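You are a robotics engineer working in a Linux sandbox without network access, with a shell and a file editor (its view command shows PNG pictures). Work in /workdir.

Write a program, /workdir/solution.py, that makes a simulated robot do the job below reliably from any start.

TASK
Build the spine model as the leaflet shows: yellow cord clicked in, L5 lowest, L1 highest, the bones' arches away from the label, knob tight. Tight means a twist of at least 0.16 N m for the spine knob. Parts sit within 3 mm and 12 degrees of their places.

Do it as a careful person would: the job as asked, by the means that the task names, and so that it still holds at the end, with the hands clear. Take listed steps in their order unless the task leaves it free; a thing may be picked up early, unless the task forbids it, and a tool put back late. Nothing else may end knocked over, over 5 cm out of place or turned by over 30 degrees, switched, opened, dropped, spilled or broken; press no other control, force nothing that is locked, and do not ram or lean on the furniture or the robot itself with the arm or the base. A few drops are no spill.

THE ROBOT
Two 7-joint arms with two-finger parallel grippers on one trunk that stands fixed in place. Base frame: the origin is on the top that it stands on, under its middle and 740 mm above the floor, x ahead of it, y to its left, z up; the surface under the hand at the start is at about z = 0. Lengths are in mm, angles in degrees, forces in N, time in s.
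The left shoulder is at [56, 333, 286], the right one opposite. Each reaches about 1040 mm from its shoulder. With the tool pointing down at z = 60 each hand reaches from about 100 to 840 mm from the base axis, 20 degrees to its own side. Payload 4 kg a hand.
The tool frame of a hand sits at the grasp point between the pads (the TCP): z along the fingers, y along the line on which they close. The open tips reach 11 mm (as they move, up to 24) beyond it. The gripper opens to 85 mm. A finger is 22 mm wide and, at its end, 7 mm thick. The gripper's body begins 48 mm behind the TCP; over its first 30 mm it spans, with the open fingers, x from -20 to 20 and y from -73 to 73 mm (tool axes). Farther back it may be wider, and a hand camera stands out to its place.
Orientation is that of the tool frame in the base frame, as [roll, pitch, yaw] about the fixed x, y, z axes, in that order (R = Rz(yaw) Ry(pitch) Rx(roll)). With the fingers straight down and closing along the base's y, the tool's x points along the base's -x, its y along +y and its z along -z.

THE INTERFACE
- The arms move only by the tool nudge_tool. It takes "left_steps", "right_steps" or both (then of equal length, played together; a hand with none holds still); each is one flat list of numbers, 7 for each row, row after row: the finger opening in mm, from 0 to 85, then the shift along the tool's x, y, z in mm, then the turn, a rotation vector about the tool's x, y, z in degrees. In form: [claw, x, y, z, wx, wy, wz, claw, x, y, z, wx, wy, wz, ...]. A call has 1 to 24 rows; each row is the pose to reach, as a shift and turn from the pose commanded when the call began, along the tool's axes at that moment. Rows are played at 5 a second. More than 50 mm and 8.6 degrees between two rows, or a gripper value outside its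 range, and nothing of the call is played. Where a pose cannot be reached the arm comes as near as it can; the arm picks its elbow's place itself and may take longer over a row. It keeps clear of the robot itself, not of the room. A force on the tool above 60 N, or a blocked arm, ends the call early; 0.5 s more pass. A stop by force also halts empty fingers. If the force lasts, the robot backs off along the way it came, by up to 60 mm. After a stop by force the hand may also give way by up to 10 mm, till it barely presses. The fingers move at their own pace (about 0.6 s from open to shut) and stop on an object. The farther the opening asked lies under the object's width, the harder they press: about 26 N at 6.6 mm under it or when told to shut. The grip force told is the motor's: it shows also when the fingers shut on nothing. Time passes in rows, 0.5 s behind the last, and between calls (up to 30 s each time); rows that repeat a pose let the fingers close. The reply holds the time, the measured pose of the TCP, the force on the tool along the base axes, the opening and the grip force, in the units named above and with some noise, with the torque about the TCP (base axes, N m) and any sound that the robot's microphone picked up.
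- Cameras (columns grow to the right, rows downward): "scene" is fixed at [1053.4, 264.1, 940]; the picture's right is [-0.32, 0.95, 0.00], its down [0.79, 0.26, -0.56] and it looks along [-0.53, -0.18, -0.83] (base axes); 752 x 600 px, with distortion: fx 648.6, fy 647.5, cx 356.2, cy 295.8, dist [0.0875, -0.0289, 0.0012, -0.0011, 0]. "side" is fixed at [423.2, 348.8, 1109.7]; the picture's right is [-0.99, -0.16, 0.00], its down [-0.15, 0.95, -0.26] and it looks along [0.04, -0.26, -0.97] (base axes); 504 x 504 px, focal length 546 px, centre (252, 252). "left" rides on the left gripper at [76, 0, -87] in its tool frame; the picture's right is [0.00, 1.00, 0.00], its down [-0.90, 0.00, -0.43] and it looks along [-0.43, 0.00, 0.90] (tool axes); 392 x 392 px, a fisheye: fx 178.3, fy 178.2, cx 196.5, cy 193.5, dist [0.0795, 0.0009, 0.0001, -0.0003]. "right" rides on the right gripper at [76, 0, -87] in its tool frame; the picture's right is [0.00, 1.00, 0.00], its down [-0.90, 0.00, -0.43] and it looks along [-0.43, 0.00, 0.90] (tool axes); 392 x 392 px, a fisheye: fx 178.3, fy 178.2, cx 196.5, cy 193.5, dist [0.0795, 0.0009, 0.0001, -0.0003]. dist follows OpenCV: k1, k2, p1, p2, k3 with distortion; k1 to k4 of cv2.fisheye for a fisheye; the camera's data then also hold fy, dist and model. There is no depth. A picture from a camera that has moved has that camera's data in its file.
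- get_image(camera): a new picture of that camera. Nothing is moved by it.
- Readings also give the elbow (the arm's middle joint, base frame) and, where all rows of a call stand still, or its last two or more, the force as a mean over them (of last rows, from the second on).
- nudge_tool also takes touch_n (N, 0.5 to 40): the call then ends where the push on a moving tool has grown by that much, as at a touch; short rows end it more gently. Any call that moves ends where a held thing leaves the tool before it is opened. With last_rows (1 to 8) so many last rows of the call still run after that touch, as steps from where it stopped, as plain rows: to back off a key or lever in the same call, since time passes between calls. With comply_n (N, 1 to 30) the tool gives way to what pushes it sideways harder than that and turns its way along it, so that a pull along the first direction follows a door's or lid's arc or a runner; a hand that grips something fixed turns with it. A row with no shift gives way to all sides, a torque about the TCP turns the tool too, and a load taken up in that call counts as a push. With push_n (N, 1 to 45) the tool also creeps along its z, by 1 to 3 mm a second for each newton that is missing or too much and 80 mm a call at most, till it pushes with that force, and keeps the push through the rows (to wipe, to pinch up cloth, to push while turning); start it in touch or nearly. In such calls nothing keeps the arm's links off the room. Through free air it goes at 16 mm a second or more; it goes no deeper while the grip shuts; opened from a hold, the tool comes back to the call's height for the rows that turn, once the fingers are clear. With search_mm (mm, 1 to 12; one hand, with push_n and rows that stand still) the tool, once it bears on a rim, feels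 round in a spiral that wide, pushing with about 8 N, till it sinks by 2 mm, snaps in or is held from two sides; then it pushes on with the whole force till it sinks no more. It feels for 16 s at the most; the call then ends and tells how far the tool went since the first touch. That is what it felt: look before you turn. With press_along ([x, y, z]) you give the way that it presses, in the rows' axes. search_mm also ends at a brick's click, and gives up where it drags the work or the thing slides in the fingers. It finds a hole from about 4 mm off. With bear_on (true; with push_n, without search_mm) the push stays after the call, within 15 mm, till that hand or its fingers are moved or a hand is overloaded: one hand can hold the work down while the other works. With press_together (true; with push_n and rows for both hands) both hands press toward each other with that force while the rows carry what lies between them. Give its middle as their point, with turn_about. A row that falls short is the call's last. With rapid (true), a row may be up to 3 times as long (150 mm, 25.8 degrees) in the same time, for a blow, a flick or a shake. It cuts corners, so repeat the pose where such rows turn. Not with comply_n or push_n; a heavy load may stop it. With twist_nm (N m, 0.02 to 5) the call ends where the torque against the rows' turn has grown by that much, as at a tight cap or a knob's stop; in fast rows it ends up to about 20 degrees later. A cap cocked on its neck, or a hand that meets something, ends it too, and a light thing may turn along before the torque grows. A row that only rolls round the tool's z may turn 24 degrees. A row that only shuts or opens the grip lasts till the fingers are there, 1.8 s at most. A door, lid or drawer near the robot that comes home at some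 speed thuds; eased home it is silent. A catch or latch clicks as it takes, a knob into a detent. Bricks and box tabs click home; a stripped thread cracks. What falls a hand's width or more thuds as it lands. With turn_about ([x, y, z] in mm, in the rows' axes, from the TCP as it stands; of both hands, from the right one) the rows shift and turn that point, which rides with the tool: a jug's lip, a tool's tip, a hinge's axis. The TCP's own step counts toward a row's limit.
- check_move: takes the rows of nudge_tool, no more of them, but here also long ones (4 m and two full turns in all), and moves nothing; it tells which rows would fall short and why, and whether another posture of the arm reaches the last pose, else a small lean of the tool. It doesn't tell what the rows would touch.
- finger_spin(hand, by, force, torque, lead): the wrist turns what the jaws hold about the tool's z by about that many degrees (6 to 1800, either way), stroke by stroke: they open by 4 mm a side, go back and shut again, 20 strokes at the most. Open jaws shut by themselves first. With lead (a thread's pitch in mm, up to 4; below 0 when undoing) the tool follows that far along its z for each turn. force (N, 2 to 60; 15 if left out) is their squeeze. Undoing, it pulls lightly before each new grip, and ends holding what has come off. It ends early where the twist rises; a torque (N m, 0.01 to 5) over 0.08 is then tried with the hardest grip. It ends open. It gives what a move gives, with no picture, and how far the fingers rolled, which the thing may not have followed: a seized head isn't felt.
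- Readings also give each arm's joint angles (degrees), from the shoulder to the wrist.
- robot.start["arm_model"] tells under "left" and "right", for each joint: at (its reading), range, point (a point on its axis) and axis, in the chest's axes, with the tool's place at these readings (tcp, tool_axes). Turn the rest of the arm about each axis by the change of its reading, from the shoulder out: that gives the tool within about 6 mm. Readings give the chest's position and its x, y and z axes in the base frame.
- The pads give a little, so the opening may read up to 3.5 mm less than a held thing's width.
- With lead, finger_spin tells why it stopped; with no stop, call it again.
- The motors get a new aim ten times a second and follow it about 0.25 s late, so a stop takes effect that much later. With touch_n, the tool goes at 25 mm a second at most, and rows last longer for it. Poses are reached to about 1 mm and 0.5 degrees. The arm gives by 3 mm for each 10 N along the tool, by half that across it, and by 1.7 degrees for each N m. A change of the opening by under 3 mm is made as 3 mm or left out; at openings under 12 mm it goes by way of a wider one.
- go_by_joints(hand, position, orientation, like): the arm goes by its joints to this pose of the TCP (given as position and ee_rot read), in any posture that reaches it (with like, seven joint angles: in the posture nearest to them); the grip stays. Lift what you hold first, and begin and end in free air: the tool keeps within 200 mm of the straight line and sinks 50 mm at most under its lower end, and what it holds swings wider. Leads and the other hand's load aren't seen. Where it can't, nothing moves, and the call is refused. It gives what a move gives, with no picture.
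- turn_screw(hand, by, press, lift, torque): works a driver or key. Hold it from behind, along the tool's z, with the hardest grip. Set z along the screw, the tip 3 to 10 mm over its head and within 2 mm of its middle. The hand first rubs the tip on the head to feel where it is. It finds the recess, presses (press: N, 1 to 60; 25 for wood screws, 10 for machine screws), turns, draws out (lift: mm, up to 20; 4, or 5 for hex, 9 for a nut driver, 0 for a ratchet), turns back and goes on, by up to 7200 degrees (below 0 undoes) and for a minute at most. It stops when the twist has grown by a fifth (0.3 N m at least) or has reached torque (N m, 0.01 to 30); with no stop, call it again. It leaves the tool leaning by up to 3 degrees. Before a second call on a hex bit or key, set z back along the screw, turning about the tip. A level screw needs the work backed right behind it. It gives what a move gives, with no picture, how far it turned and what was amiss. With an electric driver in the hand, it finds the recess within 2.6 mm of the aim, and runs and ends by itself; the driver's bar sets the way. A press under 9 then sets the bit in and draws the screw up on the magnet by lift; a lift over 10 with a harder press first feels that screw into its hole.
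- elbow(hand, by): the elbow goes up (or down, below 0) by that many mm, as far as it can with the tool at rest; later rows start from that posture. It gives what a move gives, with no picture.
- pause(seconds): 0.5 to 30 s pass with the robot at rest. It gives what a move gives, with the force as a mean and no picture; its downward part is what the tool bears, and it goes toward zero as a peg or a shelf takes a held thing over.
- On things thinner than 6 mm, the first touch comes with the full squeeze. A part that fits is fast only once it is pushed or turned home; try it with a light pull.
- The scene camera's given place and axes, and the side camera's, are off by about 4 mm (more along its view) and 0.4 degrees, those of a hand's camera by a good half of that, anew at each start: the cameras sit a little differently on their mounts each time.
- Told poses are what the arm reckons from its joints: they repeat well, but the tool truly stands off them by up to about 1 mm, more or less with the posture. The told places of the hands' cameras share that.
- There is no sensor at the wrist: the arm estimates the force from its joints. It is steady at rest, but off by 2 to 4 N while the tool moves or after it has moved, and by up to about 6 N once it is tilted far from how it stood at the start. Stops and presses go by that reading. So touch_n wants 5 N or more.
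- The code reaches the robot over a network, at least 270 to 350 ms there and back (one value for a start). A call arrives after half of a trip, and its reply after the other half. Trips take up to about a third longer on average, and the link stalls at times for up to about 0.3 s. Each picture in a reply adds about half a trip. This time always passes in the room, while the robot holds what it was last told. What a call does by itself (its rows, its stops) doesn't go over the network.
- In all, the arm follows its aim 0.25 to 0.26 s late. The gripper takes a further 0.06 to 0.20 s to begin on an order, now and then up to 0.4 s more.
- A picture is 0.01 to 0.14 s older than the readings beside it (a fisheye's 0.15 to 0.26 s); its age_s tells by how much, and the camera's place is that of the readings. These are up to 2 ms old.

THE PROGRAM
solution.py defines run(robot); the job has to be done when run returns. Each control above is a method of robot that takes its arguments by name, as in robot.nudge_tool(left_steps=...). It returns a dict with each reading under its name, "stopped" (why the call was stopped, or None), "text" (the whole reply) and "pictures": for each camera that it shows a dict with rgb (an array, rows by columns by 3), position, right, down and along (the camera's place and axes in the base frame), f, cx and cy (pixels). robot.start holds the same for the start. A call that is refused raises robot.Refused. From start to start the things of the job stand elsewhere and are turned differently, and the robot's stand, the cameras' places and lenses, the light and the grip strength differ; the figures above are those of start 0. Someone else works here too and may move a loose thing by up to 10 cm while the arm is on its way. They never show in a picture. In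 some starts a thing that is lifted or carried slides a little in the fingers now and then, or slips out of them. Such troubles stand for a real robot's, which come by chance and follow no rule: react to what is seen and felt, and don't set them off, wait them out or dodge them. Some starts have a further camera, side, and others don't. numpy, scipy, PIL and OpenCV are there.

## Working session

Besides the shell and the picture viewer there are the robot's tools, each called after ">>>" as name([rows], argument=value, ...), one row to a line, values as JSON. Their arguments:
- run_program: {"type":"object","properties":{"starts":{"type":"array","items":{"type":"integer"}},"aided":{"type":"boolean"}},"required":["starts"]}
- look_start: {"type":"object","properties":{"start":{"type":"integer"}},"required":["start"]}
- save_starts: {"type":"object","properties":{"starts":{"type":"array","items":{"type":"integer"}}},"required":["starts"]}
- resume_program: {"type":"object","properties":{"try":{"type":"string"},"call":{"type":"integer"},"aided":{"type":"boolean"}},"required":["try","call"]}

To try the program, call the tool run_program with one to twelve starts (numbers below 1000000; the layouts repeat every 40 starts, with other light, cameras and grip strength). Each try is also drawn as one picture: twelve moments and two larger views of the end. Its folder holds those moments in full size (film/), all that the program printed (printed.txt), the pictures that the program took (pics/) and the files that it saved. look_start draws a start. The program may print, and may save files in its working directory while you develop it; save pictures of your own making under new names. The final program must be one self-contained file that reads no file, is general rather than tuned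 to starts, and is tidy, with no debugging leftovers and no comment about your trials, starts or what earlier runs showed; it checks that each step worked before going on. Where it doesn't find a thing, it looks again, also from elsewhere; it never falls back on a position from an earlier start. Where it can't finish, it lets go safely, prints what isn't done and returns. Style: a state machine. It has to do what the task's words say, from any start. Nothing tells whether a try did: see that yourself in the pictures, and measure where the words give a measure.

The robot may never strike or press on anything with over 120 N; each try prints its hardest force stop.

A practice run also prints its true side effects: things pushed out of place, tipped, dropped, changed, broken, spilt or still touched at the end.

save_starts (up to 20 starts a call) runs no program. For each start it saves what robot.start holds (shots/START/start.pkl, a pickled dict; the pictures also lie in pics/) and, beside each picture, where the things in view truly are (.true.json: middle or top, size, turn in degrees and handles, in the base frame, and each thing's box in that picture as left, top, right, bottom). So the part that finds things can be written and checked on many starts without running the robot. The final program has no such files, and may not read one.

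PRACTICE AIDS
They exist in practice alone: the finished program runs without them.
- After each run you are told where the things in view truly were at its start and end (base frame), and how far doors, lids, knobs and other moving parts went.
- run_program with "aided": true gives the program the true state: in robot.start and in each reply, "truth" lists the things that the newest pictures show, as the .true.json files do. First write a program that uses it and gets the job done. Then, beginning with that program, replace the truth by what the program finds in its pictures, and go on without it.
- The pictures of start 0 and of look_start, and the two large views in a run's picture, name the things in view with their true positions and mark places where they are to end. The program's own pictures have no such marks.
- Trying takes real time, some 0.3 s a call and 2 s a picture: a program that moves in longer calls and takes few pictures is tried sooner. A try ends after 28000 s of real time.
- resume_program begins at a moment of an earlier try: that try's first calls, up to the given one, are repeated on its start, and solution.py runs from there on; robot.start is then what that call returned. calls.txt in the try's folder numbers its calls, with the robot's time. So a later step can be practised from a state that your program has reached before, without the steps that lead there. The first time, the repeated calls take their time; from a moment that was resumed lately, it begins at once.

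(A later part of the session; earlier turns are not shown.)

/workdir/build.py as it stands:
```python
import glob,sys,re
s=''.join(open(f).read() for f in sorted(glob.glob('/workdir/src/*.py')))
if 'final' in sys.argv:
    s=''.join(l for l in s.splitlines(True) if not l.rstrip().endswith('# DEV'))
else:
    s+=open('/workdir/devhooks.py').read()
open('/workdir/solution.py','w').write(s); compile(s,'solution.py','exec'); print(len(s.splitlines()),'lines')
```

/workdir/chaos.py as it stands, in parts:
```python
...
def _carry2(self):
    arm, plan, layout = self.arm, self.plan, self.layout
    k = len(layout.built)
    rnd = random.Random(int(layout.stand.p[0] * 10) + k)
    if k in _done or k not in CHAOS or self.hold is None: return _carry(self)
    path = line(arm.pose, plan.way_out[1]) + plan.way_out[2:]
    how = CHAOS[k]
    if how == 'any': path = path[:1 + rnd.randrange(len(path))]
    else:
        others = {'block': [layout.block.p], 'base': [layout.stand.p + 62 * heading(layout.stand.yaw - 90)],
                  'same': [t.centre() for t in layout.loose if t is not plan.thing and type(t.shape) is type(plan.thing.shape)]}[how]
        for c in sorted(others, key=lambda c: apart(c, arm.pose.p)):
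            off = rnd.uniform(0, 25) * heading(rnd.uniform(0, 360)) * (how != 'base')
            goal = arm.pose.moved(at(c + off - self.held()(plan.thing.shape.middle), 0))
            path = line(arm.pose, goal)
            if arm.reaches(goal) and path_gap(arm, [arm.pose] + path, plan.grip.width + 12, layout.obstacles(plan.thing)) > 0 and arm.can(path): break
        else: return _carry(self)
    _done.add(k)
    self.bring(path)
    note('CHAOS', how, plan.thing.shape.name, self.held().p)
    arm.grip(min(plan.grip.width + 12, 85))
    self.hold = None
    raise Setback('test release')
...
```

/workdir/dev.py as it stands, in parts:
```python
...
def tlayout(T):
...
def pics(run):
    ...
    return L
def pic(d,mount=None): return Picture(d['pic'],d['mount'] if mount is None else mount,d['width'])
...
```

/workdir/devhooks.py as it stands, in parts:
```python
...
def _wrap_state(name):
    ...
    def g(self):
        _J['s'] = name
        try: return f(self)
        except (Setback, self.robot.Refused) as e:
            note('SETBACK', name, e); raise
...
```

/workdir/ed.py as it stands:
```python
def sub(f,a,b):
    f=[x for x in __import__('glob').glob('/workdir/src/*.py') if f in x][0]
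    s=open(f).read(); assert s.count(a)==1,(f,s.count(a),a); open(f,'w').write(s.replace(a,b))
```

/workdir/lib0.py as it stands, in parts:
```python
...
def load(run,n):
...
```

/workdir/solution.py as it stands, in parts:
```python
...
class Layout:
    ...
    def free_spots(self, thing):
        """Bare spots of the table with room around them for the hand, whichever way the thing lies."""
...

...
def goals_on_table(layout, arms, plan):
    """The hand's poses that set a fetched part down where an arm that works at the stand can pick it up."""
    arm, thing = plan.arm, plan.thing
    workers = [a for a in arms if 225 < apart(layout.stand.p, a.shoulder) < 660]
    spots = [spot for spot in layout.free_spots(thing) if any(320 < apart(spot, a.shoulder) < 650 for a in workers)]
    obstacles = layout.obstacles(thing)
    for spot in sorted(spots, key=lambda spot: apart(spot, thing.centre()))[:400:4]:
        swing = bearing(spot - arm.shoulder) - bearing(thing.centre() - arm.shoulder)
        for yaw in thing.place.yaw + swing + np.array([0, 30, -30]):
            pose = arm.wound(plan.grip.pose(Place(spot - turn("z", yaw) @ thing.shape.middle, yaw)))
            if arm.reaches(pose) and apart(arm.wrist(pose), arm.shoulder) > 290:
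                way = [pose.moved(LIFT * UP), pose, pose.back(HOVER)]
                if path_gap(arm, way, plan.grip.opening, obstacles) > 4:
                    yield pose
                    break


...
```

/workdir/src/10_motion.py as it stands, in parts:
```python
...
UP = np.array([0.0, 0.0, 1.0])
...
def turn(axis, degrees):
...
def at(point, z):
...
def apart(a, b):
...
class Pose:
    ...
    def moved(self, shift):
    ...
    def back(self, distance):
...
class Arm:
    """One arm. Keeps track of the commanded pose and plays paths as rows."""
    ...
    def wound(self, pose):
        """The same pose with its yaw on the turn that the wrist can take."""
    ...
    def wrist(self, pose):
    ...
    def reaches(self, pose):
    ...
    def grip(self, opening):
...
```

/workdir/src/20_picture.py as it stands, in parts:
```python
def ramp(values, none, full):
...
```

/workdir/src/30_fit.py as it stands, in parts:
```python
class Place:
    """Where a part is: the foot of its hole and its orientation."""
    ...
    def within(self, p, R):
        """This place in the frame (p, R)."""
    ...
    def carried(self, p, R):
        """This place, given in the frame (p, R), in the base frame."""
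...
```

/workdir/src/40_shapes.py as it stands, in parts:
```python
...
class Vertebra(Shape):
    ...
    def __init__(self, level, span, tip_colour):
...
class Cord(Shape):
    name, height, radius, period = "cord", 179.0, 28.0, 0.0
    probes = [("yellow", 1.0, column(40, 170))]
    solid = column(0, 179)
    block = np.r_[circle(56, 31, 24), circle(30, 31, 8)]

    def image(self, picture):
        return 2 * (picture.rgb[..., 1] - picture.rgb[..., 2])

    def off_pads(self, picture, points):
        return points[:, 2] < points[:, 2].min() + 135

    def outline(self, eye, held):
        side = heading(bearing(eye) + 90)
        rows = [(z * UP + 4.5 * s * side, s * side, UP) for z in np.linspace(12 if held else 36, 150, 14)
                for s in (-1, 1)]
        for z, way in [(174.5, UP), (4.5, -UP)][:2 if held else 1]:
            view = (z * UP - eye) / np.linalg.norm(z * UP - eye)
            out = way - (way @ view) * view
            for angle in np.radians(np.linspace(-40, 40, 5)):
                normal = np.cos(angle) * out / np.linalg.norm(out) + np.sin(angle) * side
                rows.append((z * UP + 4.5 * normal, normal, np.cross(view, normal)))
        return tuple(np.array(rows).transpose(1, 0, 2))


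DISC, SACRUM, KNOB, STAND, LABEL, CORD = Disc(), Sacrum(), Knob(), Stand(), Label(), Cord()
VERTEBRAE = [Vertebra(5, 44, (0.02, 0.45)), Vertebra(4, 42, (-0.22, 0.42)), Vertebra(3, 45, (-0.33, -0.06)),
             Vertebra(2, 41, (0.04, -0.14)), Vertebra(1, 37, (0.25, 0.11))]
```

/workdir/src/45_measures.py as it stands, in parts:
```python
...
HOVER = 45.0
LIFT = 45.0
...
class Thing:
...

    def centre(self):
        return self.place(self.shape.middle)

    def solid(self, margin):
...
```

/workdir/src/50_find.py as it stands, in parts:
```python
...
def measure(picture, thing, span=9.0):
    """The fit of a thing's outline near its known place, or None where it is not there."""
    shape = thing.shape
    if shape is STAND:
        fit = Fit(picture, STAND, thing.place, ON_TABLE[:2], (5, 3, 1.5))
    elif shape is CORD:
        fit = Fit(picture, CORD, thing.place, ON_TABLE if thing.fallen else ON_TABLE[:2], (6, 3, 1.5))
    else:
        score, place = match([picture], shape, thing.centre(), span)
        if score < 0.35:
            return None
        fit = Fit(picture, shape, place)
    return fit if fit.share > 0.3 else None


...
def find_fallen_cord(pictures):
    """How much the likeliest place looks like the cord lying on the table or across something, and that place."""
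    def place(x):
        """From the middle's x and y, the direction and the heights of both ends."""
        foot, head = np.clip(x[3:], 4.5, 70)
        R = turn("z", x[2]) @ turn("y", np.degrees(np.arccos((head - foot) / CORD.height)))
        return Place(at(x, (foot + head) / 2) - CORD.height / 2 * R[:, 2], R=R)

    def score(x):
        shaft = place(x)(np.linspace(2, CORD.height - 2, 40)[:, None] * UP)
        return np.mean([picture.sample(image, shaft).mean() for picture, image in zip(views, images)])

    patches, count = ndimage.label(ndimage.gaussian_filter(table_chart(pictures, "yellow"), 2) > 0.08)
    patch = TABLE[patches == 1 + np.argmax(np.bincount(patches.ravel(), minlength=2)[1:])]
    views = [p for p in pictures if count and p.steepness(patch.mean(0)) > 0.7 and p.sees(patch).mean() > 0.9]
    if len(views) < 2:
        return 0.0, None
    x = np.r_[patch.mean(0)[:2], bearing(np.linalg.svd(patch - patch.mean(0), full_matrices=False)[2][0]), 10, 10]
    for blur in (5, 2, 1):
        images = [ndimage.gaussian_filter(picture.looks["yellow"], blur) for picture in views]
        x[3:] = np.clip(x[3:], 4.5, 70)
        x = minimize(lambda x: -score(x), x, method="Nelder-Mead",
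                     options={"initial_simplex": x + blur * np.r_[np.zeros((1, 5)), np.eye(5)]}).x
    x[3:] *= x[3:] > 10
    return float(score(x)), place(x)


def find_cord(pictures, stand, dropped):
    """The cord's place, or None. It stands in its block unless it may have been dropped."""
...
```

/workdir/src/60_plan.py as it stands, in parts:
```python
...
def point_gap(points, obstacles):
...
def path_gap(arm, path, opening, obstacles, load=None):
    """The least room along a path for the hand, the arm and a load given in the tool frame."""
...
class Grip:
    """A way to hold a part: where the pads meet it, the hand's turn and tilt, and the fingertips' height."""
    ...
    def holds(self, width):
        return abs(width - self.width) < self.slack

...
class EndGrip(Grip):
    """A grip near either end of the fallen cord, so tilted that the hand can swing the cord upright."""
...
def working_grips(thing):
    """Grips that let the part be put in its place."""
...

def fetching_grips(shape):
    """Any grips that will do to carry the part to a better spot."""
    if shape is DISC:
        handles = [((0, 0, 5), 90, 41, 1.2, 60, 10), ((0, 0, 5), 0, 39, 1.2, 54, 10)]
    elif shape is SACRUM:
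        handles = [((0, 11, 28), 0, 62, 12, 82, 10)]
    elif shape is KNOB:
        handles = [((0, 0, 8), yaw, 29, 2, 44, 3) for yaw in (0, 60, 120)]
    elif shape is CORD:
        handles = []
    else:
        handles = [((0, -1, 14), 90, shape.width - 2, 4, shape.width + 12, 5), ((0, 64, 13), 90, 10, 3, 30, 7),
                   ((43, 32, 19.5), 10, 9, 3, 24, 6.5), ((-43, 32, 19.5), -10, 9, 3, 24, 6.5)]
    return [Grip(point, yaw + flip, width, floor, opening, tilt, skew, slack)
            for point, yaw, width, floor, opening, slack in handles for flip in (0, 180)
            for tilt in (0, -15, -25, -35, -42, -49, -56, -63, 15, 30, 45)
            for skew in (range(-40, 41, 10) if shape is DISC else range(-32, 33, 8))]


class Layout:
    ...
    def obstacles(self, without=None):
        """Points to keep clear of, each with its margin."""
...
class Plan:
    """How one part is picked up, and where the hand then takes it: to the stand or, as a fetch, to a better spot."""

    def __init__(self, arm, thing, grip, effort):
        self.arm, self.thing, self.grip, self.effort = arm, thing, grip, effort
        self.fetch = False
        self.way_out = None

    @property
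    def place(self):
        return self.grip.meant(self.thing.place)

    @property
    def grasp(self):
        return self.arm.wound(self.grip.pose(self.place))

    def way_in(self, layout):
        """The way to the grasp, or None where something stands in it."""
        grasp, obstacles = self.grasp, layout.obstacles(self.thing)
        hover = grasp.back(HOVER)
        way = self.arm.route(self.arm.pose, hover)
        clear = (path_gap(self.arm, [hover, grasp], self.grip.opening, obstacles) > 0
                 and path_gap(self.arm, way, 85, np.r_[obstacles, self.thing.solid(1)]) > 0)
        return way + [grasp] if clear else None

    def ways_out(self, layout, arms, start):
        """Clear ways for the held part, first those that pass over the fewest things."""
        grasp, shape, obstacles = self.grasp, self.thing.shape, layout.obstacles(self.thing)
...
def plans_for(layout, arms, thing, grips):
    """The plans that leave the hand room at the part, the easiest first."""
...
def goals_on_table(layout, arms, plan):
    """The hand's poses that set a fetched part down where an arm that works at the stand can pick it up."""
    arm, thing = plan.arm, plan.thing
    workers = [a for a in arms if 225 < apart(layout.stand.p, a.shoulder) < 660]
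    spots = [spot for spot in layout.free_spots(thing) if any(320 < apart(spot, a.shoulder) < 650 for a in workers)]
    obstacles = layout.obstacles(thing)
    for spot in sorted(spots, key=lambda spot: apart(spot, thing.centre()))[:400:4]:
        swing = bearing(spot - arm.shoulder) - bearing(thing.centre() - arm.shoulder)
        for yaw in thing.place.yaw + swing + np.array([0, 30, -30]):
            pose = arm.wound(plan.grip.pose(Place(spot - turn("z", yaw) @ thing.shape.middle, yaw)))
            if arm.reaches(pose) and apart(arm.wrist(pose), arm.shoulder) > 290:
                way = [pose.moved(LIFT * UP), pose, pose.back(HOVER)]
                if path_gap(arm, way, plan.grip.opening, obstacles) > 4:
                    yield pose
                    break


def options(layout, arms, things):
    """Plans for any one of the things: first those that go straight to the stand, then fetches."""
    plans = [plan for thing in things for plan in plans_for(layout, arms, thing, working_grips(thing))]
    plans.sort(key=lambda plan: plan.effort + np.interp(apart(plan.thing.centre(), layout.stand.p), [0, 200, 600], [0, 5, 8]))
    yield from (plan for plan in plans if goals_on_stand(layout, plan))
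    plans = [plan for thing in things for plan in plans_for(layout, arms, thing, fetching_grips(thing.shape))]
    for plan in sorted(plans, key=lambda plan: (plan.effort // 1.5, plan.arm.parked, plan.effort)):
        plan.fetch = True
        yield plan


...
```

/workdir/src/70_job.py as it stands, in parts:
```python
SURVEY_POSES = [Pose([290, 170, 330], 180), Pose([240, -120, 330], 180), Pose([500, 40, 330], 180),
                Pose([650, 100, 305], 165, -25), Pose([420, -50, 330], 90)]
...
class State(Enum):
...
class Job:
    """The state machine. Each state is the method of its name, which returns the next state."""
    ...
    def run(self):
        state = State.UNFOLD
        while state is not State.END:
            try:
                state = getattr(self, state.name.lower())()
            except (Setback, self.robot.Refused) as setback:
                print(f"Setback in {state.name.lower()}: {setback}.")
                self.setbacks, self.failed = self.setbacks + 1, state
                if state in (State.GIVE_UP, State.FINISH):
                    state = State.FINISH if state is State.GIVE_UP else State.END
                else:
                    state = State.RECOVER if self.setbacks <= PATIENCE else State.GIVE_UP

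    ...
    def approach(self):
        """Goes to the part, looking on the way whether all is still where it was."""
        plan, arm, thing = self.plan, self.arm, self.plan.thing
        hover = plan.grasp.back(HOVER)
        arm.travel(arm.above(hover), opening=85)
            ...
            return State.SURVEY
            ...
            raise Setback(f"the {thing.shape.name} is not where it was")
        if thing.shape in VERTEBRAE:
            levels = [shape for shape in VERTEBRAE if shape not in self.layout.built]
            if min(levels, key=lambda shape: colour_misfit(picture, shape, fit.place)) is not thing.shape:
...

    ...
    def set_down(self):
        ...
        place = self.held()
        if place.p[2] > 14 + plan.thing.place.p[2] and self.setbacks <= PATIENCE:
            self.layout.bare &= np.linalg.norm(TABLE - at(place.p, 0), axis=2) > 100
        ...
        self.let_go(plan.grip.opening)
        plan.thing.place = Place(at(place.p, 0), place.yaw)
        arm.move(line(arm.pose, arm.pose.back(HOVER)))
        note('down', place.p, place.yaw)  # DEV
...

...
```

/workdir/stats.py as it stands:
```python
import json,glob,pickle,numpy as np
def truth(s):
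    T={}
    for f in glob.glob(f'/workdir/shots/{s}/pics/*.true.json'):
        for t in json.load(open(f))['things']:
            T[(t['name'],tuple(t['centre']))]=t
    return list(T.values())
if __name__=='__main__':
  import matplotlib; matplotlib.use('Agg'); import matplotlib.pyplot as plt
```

View /workdir/v/m.png

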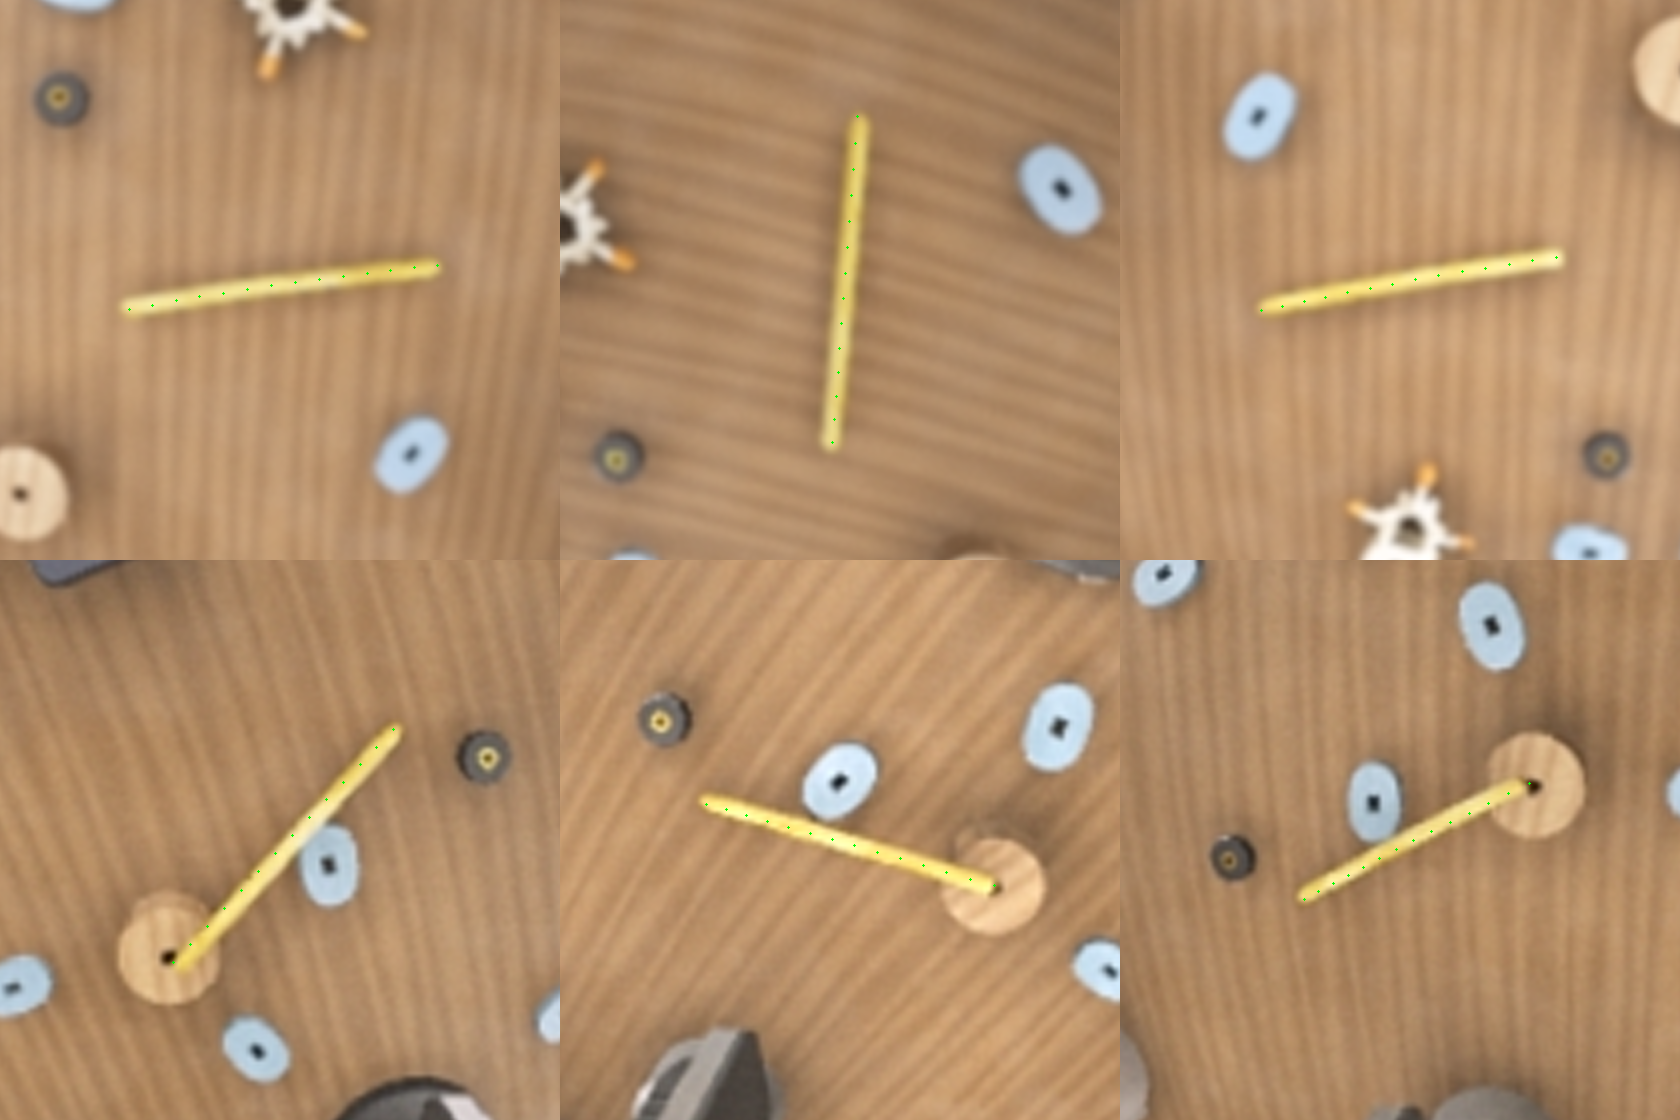

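```bash
cd /workdir; cat > /tmp/e.py <<'E'
from ed import sub
sub('find','''        images = [ndimage.gaussian_filter(picture.looks["yellow"], blur) for picture in views]''','''        images = [ndimage.gaussian_filter(ramp(picture.blue, -0.06, -0.2), blur) for picture in views]''')
sub('plan','''        return abs(width - self.width) < self.slack''','''        return width > 2 and abs(width - self.width) < self.slack''')
sub('plan','''def fetching_grips(shape):
    """Any grips that will do to carry the part to a better spot."""
''','''def fetching_grips(thing):
    """Any grips that will do to carry the part to a better spot."""
    shape = thing.shape
''')
sub('plan','''    return [Grip(point, yaw + flip, width, floor, opening, tilt, skew, slack)''','''    return [Grip(point, yaw + flip, width, floor, opening, tilt, skew, slack + 8 * thing.raised)''')
sub('plan','fetching_grips(thing.shape))]','fetching_grips(thing))]')
sub('job','''        if thing.shape in VERTEBRAE:
            levels''','''        if thing.shape in VERTEBRAE and not thing.raised:
            levels''')
sub('job','''            except (Setback, self.robot.Refused) as setback:''','''            except (Setback, self.robot.Refused, ValueError, IndexError) as setback:''')
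E
python - < /tmp/e.py; sed -i 's/except (Setback, self.robot.Refused) as e:/except Exception as e:/; s/note(.SETBACK., name, e); raise/note("SETBACK", name, e, "" if isinstance(e, (Setback, self.robot.Refused)) else "BUG " + _tb.format_exc()); raise/' devhooks.py; grep -n "SETBACK" -B3 devhooks.py; grep -n fetching_grips *.py | grep -v "good_\|solution"
cat > /tmp/a.py <<'E'
from dev import *
import time
def note(*a): print(*a)
import dev; dev.note=note
from stats import truth
class Rb: pass
for run,a,b in (('025_start64',19,32),('025_start65',19,32),('025_start67',19,32),('025_start68',32,45),('025_start69',19,27)):
    L=pics(run); P=[pic(d) for d in L[a:b]]; last=L[min(b,len(L))-1]; st=last['stand']
    t=time.time(); pl=find_cord(P,st,True); print(run,len(P),pl and pl([0,0,89.5]).round(1),round(time.time()-t,1))
    s=int(run[-2:])-40
    rb=Rb(); rb.start=pickle.load(open(f'shots/{s}/start.pkl','rb')); arms=[Arm(rb,'left'),Arm(rb,'right')]
    Lo=tlayout(truth(s)); Lo.stand=st; Lo.loose=[t for t in Lo.loose if t.shape not in(CORD,SACRUM)]; Lo.built=[SACRUM]; th=Thing(CORD,pl); Lo.loose.append(th)
    arms[0].pose=arms[0].wound(SURVEY_POSES[-1]); arms[1].pose=arms[1].parking
    print('  plans',len(plans_for(Lo,arms,th,working_grips(th))))
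    for p in options(Lo,arms,[th]):
        w=p.way_in(Lo); wo=w and next(p.ways_out(Lo,arms,p.grasp.moved(LIFT*UP)),None)
        print('   ',p.arm.name,p.grip.point,getattr(p.grip,'reverse',0),p.grasp.p.round(),round(p.grasp.yaw),round(p.grasp.tilt),bool(w),bool(wo))
        if wo: break
E
python - < /tmp/a.py
```

```text
44-        _J['s'] = name
45-        try: return f(self)
46-        except Exception as e:
47:            note("SETBACK", name, e, "" if isinstance(e, (Setback, self.robot.Refused)) else "BUG " + _tb.format_exc()); raise
cord scores [0.3179193610575662, 0.0, 0.8653927445411682] [284.84538722 -41.15219442   4.5       ] -80.74056543804403 89.99999999999999
025_start64 13 [ 299.2 -129.5    4.5] 31.2
  plans 22
    right [  0.   0. 161.] True [285. -40.  25.] -261 -52 True True
cord scores [0.11031426702226911, 0.0, 0.801372230052948] [190.11027897 109.20577464   4.5       ] -65.74720907798296 79.69719783745221
025_start65 8 [226.3  28.9  20.5] 5.5
  plans 6
    right [  0.   0. 127.] False [248. -19.  51.] -66 -42 True True
cord scores [0.24284896850585938, 0.0, 0.98825603723526] [224.28533179 -15.32235527   4.5       ] -11.052025948701553 89.99999999999999
025_start67 8 [312.1 -32.5   4.5] 5.8
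  plans 2
    left [  0.   0. 109.] True [279. -26.  27.] 169 -35 False False
    right [  0.   0. 109.] True [279. -26.  27.] -191 -35 False False
cord scores [0.45654661005193536, 0.8407930894331499, 0.0] [438.27320625   5.06246291  44.        ] 96.59713892077943 0.0
025_start68 13 [438.3   5.1 133.5] 8.9
  plans 12
    right [  0.   0. 167.] 0 [438.   5. 221.] -263 0 True True
cord scores [0.9233490398951939] [445.61538462 -17.61538462   6.        ] 0.0 0.0
025_start69 8 [445.6 -17.6  95.5] 4.8
  plans 22
    left [  0.   0. 167.] 0 [446. -18. 183.] 0 0 True True
```

```bash
cd /workdir; cat > /tmp/e.py <<'E'
from ed import sub
sub('measures','''    def centre(self):
        return self.place(self.shape.middle)
''','''    @property
    def middle(self):
        return self.shape.height / 2 * UP if self.fallen else self.shape.middle

    def centre(self):
        return self.place(self.middle)

    def laid(self, spot, yaw):
        """Its place once it is set down with its middle on the spot."""
        R = turn("z", yaw) @ turn("y", 90 if self.fallen else 0)
        return Place(at(spot, CORD.thickness / 2 if self.fallen else 0) - R @ self.middle, R=R)
''')
sub('shapes','''    name, height, radius, period = "cord", 179.0, 28.0, 0.0
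''','''    name, height, radius, period, thickness = "cord", 179.0, 28.0, 0.0, 9.0
''')
sub('plan','''    shape = thing.shape
    if shape is DISC:
        handles''','''    shape = thing.shape
    if shape is CORD:
        return [EndGrip(*choice, 90) for choice in product((90, 70, 50), (False, True)) if thing.fallen]
    if shape is DISC:
        handles''')
sub('plan','''    elif shape is CORD:
        handles = []
''','')
sub('plan','''        for yaw in thing.place.yaw + swing + np.array([0, 30, -30]):
            pose = arm.wound(plan.grip.pose(Place(spot - turn("z", yaw) @ thing.shape.middle, yaw)))
            if arm.reaches(pose) and apart(arm.wrist(pose), arm.shoulder) > 290:
                way = [pose.moved(LIFT * UP), pose, pose.back(HOVER)]
                if path_gap(arm, way, plan.grip.opening, obstacles) > 4:
                    yield pose
                    break
''','''        for turned in (0, 30, -30, 60, -60, 90) if thing.fallen else (0, 30, -30):
            laid = Thing(thing.shape, thing.laid(spot, plan.place.yaw + swing + turned))
            pose = arm.wound(plan.grip.pose(laid.place))
            if not arm.reaches(pose) or apart(arm.wrist(pose), arm.shoulder) < 290:
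                continue
            if thing.fallen and not (point_gap(laid.solid(0)[:, :3], obstacles) > 25
                                     and plans_for(layout, workers, laid, working_grips(laid)[:12])):
                continue
            if path_gap(arm, [pose.moved(LIFT * UP), pose, pose.back(HOVER)], plan.grip.opening, obstacles) > 4:
                yield pose
                break
''')
sub('job','''        plan.thing.place = Place(at(place.p, 0), place.yaw)
''','''        plan.thing.place = plan.thing.laid(place(plan.thing.middle), place.yaw)
''')
sub('job','''        if place.p[2] > 14 + plan.thing.place.p[2] and''','''        if place.p[2] > 14 + plan.place.p[2] and''')
E
python - < /tmp/e.py; sed -i 's/^    _done.add(k)/    _done.add(k)/' chaos.py; cat >> chaos.py <<'E'
_choose = Job.choose
def _choose2(self):
    return State.FINISH if len(self.layout.built) >= STOP else _choose(self)
Job.choose = _choose2
E
cat > /tmp/a.py <<'E'
from dev import *
import time
from stats import truth
class Rb: pass
rng=np.random.default_rng(0)
ok=0;n=0
for s in range(0,40):
    rb=Rb(); rb.start=pickle.load(open(f'shots/{s}/start.pkl','rb')); arms=[Arm(rb,'left'),Arm(rb,'right')]
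    Lo=tlayout(truth(s)); Lo.loose=[t for t in Lo.loose if t.shape not in(CORD,SACRUM)]; Lo.built=[SACRUM]
    obs=Lo.obstacles()
    for _ in range(300):
        u=rng.uniform(); foot=Lo.block.p*(1-u)+Lo.stand.p*u; yaw=rng.uniform(0,360)
        pl=Place(at(foot,4.5),R=turn('z',yaw)@turn('y',90))
        if point_gap(pl(CORD.solid),obs)>4: break
    else: continue
    th=Thing(CORD,pl); Lo.loose.append(th)
    arms[0].pose=arms[0].wound(SURVEY_POSES[-1]); arms[1].pose=arms[1].parking; arms[1].parked=True
    t0=time.time(); out=[]
    for k in range(3):
        res=None
        for p in options(Lo,arms,[th]):
            w=p.way_in(Lo); wo=w and next(p.ways_out(Lo,arms,p.grasp.moved(LIFT*UP)),None)
            if wo: res=p; break
        if res is None: out.append('NONE'); break
        out.append((res.arm.name,res.fetch,res.grip.point[2],res.grip.tilt))
        if not res.fetch: break
        g=wo[-1].moved(-LIFT*UP); h=res.place.within(res.grasp.p,res.grasp.R).carried(g.p,g.R)
        th.place=th.laid(h(th.middle),h.yaw); out.append(th.centre().round())
    print(s,out,round(time.time()-t0,1))
E
python - < /tmp/a.py
```

```text
0 [('left', False, np.float64(161.0), 38)] 4.2
1 [('left', True, np.float64(129.0), 90), array([244., -32.,   4.]), ('left', False, np.float64(109.0), 38)] 2.9
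2 ['NONE'] 0.1
3 [('right', True, np.float64(129.0), 90), array([ 320., -248.,    4.]), ('left', False, np.float64(161.0), 55)] 1.5
4 [('left', False, np.float64(109.0), 45)] 2.7
5 [('left', False, np.float64(127.0), 55)] 1.5
6 [('left', False, np.float64(109.0), 55)] 0.4
7 ['NONE'] 0.2
8 [('left', False, np.float64(144.0), 38)] 0.5
9 [('left', False, np.float64(161.0), 55)] 1.4
10 [('left', True, np.float64(89.0), 90), array([652.,  92.,   4.]), ('left', False, np.float64(144.0), 38)] 3.0
11 [('right', True, np.float64(129.0), 90), array([ 300., -200.,    4.]), ('left', False, np.float64(127.0), 55)] 6.1
12 ['NONE'] 0.8
13 [('left', False, np.float64(144.0), 45)] 0.9
14 [('left', False, np.float64(161.0), 55)] 1.1
15 [('left', False, np.float64(109.0), 55)] 0.7
16 ['NONE'] 1.4
17 [('left', False, np.float64(144.0), 45)] 0.6
18 [('left', False, np.float64(161.0), 38)] 0.5
19 [('left', False, np.float64(161.0), 55)] 0.8
20 [('left', False, np.float64(161.0), 38)] 0.7
21 [('left', True, np.float64(129.0), 90), array([ 216., -116.,    4.]), ('left', False, np.float64(161.0), 38)] 3.3
22 ['NONE'] 0.4
23 [('left', False, np.float64(161.0), 38)] 1.0
24 [('right', False, np.float64(161.0), 45)] 1.4
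25 ['NONE'] 0.2
26 [('right', False, np.float64(161.0), 55)] 1.1
27 [('left', True, np.float64(129.0), 90), array([312., -44.,   4.]), ('left', False, np.float64(144.0), 38)] 3.0
28 [('right', False, np.float64(109.0), 55)] 0.6
29 ['NONE'] 0.1
30 [('right', True, np.float64(129.0), 90), array([ 268., -168.,    4.]), ('left', False, np.float64(144.0), 55)] 3.2
31 [('left', False, np.float64(109.0), 55)] 0.4
32 [('left', True, np.float64(109.0), 90), array([ 328., -228.,    4.]), ('left', False, np.float64(161.0), 55)] 2.0
33 [('left', True, np.float64(129.0), 90), array([ 400., -104.,    4.]), ('left', False, np.float64(161.0), 55)] 3.4
34 [('left', False, np.float64(127.0), 55)] 0.9
35 [('left', True, np.float64(109.0), 90), array([ 412., -116.,    4.]), ('left', False, np.float64(127.0), 55)] 4.0
36 [('left', False, np.float64(161.0), 38)] 1.0
37 [('right', False, np.float64(127.0), 38)] 0.7
38 [('left', True, np.float64(129.0), 90), array([224., -96.,   4.]), ('right', False, np.float64(161.0), 55)] 2.7
39 [('left', False, np.float64(161.0), 38)] 0.6
```

```bash
cd /workdir; cat > /tmp/e.py <<'E'
from ed import sub
sub('plan','''        return [EndGrip(*choice, 90) for choice in product((90, 70, 50), (False, True)) if thing.fallen]''','''        return [EndGrip(*choice) for choice in product((90, 70, 50, 30), (False, True), (90, 70, 115)) if thing.fallen]''')
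sub('plan','''[11 * np.cos(np.radians(self.tilt)) - 3.5, 0, 0]''','''[11 * abs(np.cos(np.radians(self.tilt))) - 3.5, 0, 0]''')
sub('plan','''        super().__init__((0, 0, CORD.height - from_end), 0, 8.0, 0, 24, tilt, slack=3, effort=from_end / 30)
        self.reverse = reverse''','''        super().__init__((0, 0, CORD.height - from_end), 0, 8.0, 0, 24, tilt, slack=3)
        self.reverse, self.effort = reverse, from_end / 30 if tilt < 60 else abs(tilt - 90) / 15 - from_end / 30''')
E
python - < /tmp/e.py; sed -i 's/for s in range(0,40):/for s in range(0,40):/' /tmp/a.py; python - < /tmp/a.py | grep -E "NONE|True"
```

```text
1 [('left', True, np.float64(89.0), 90), array([244., -32.,   4.]), ('left', False, np.float64(144.0), 55)] 3.0
2 [('right', True, np.float64(149.0), 70), array([632., -56.,   4.]), ('left', False, np.float64(161.0), 55)] 1.5
3 [('left', True, np.float64(89.0), 90), array([ 308., -236.,    4.]), ('left', False, np.float64(161.0), 55)] 2.6
7 [('left', True, np.float64(129.0), 70), array([380., 140.,   4.]), ('left', False, np.float64(161.0), 55)] 5.8
10 [('left', True, np.float64(89.0), 90), array([652.,  92.,   4.]), ('left', False, np.float64(161.0), 55)] 2.6
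11 [('left', True, np.float64(89.0), 90), array([ 276., -176.,    4.]), ('left', False, np.float64(161.0), 45)] 1.5
12 [('left', True, np.float64(149.0), 90), array([376., 256.,   4.]), ('left', False, np.float64(161.0), 45)] 2.9
16 [('left', True, np.float64(129.0), 70), array([300., -60.,   4.]), ('left', False, np.float64(161.0), 45)] 4.2
21 [('left', True, np.float64(89.0), 90), array([ 216., -116.,    4.]), ('left', False, np.float64(161.0), 45)] 3.5
22 ['NONE'] 0.3
25 [('left', True, np.float64(149.0), 70), array([540., -76.,   4.]), ('left', False, np.float64(161.0), 45)] 2.9
27 [('left', True, np.float64(89.0), 90), array([312., -44.,   4.]), ('left', False, np.float64(161.0), 45)] 3.5
29 ['NONE'] 0.2
30 [('left', True, np.float64(89.0), 90), array([ 268., -168.,    4.]), ('left', False, np.float64(161.0), 55)] 1.3
32 [('left', True, np.float64(89.0), 90), array([ 328., -228.,    4.]), ('left', False, np.float64(161.0), 55)] 2.1
33 [('left', True, np.float64(89.0), 90), array([ 400., -104.,    4.]), ('left', True, np.float64(89.0), 90), array([ 400., -104.,    4.]), ('left', True, np.float64(89.0), 90), array([ 400., -104.,    4.])] 3.9
35 [('left', True, np.float64(89.0), 90), array([ 412., -116.,    4.]), ('left', False, np.float64(127.0), 55)] 1.0
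38 [('left', True, np.float64(129.0), 90), array([224., -96.,   4.]), ('right', False, np.float64(161.0), 55)] 1.8
```

```bash
cd /workdir; cat > /tmp/e.py <<'E'
from ed import sub
sub('plan','''    spots = [spot for spot in layout.free_spots(thing) if any(320 < apart(spot, a.shoulder) < 650 for a in workers)]''','''    spots = [spot for spot in layout.free_spots(thing)
             if apart(spot, thing.centre()) > 40 and any(320 < apart(spot, a.shoulder) < 650 for a in workers)]''')
E
python - < /tmp/e.py; python build.py; cat chaos.py >> solution.py; echo "CHAOS = {1: 'any'}; STOP = 2" >> solution.py
```

```text
1830 lines
```

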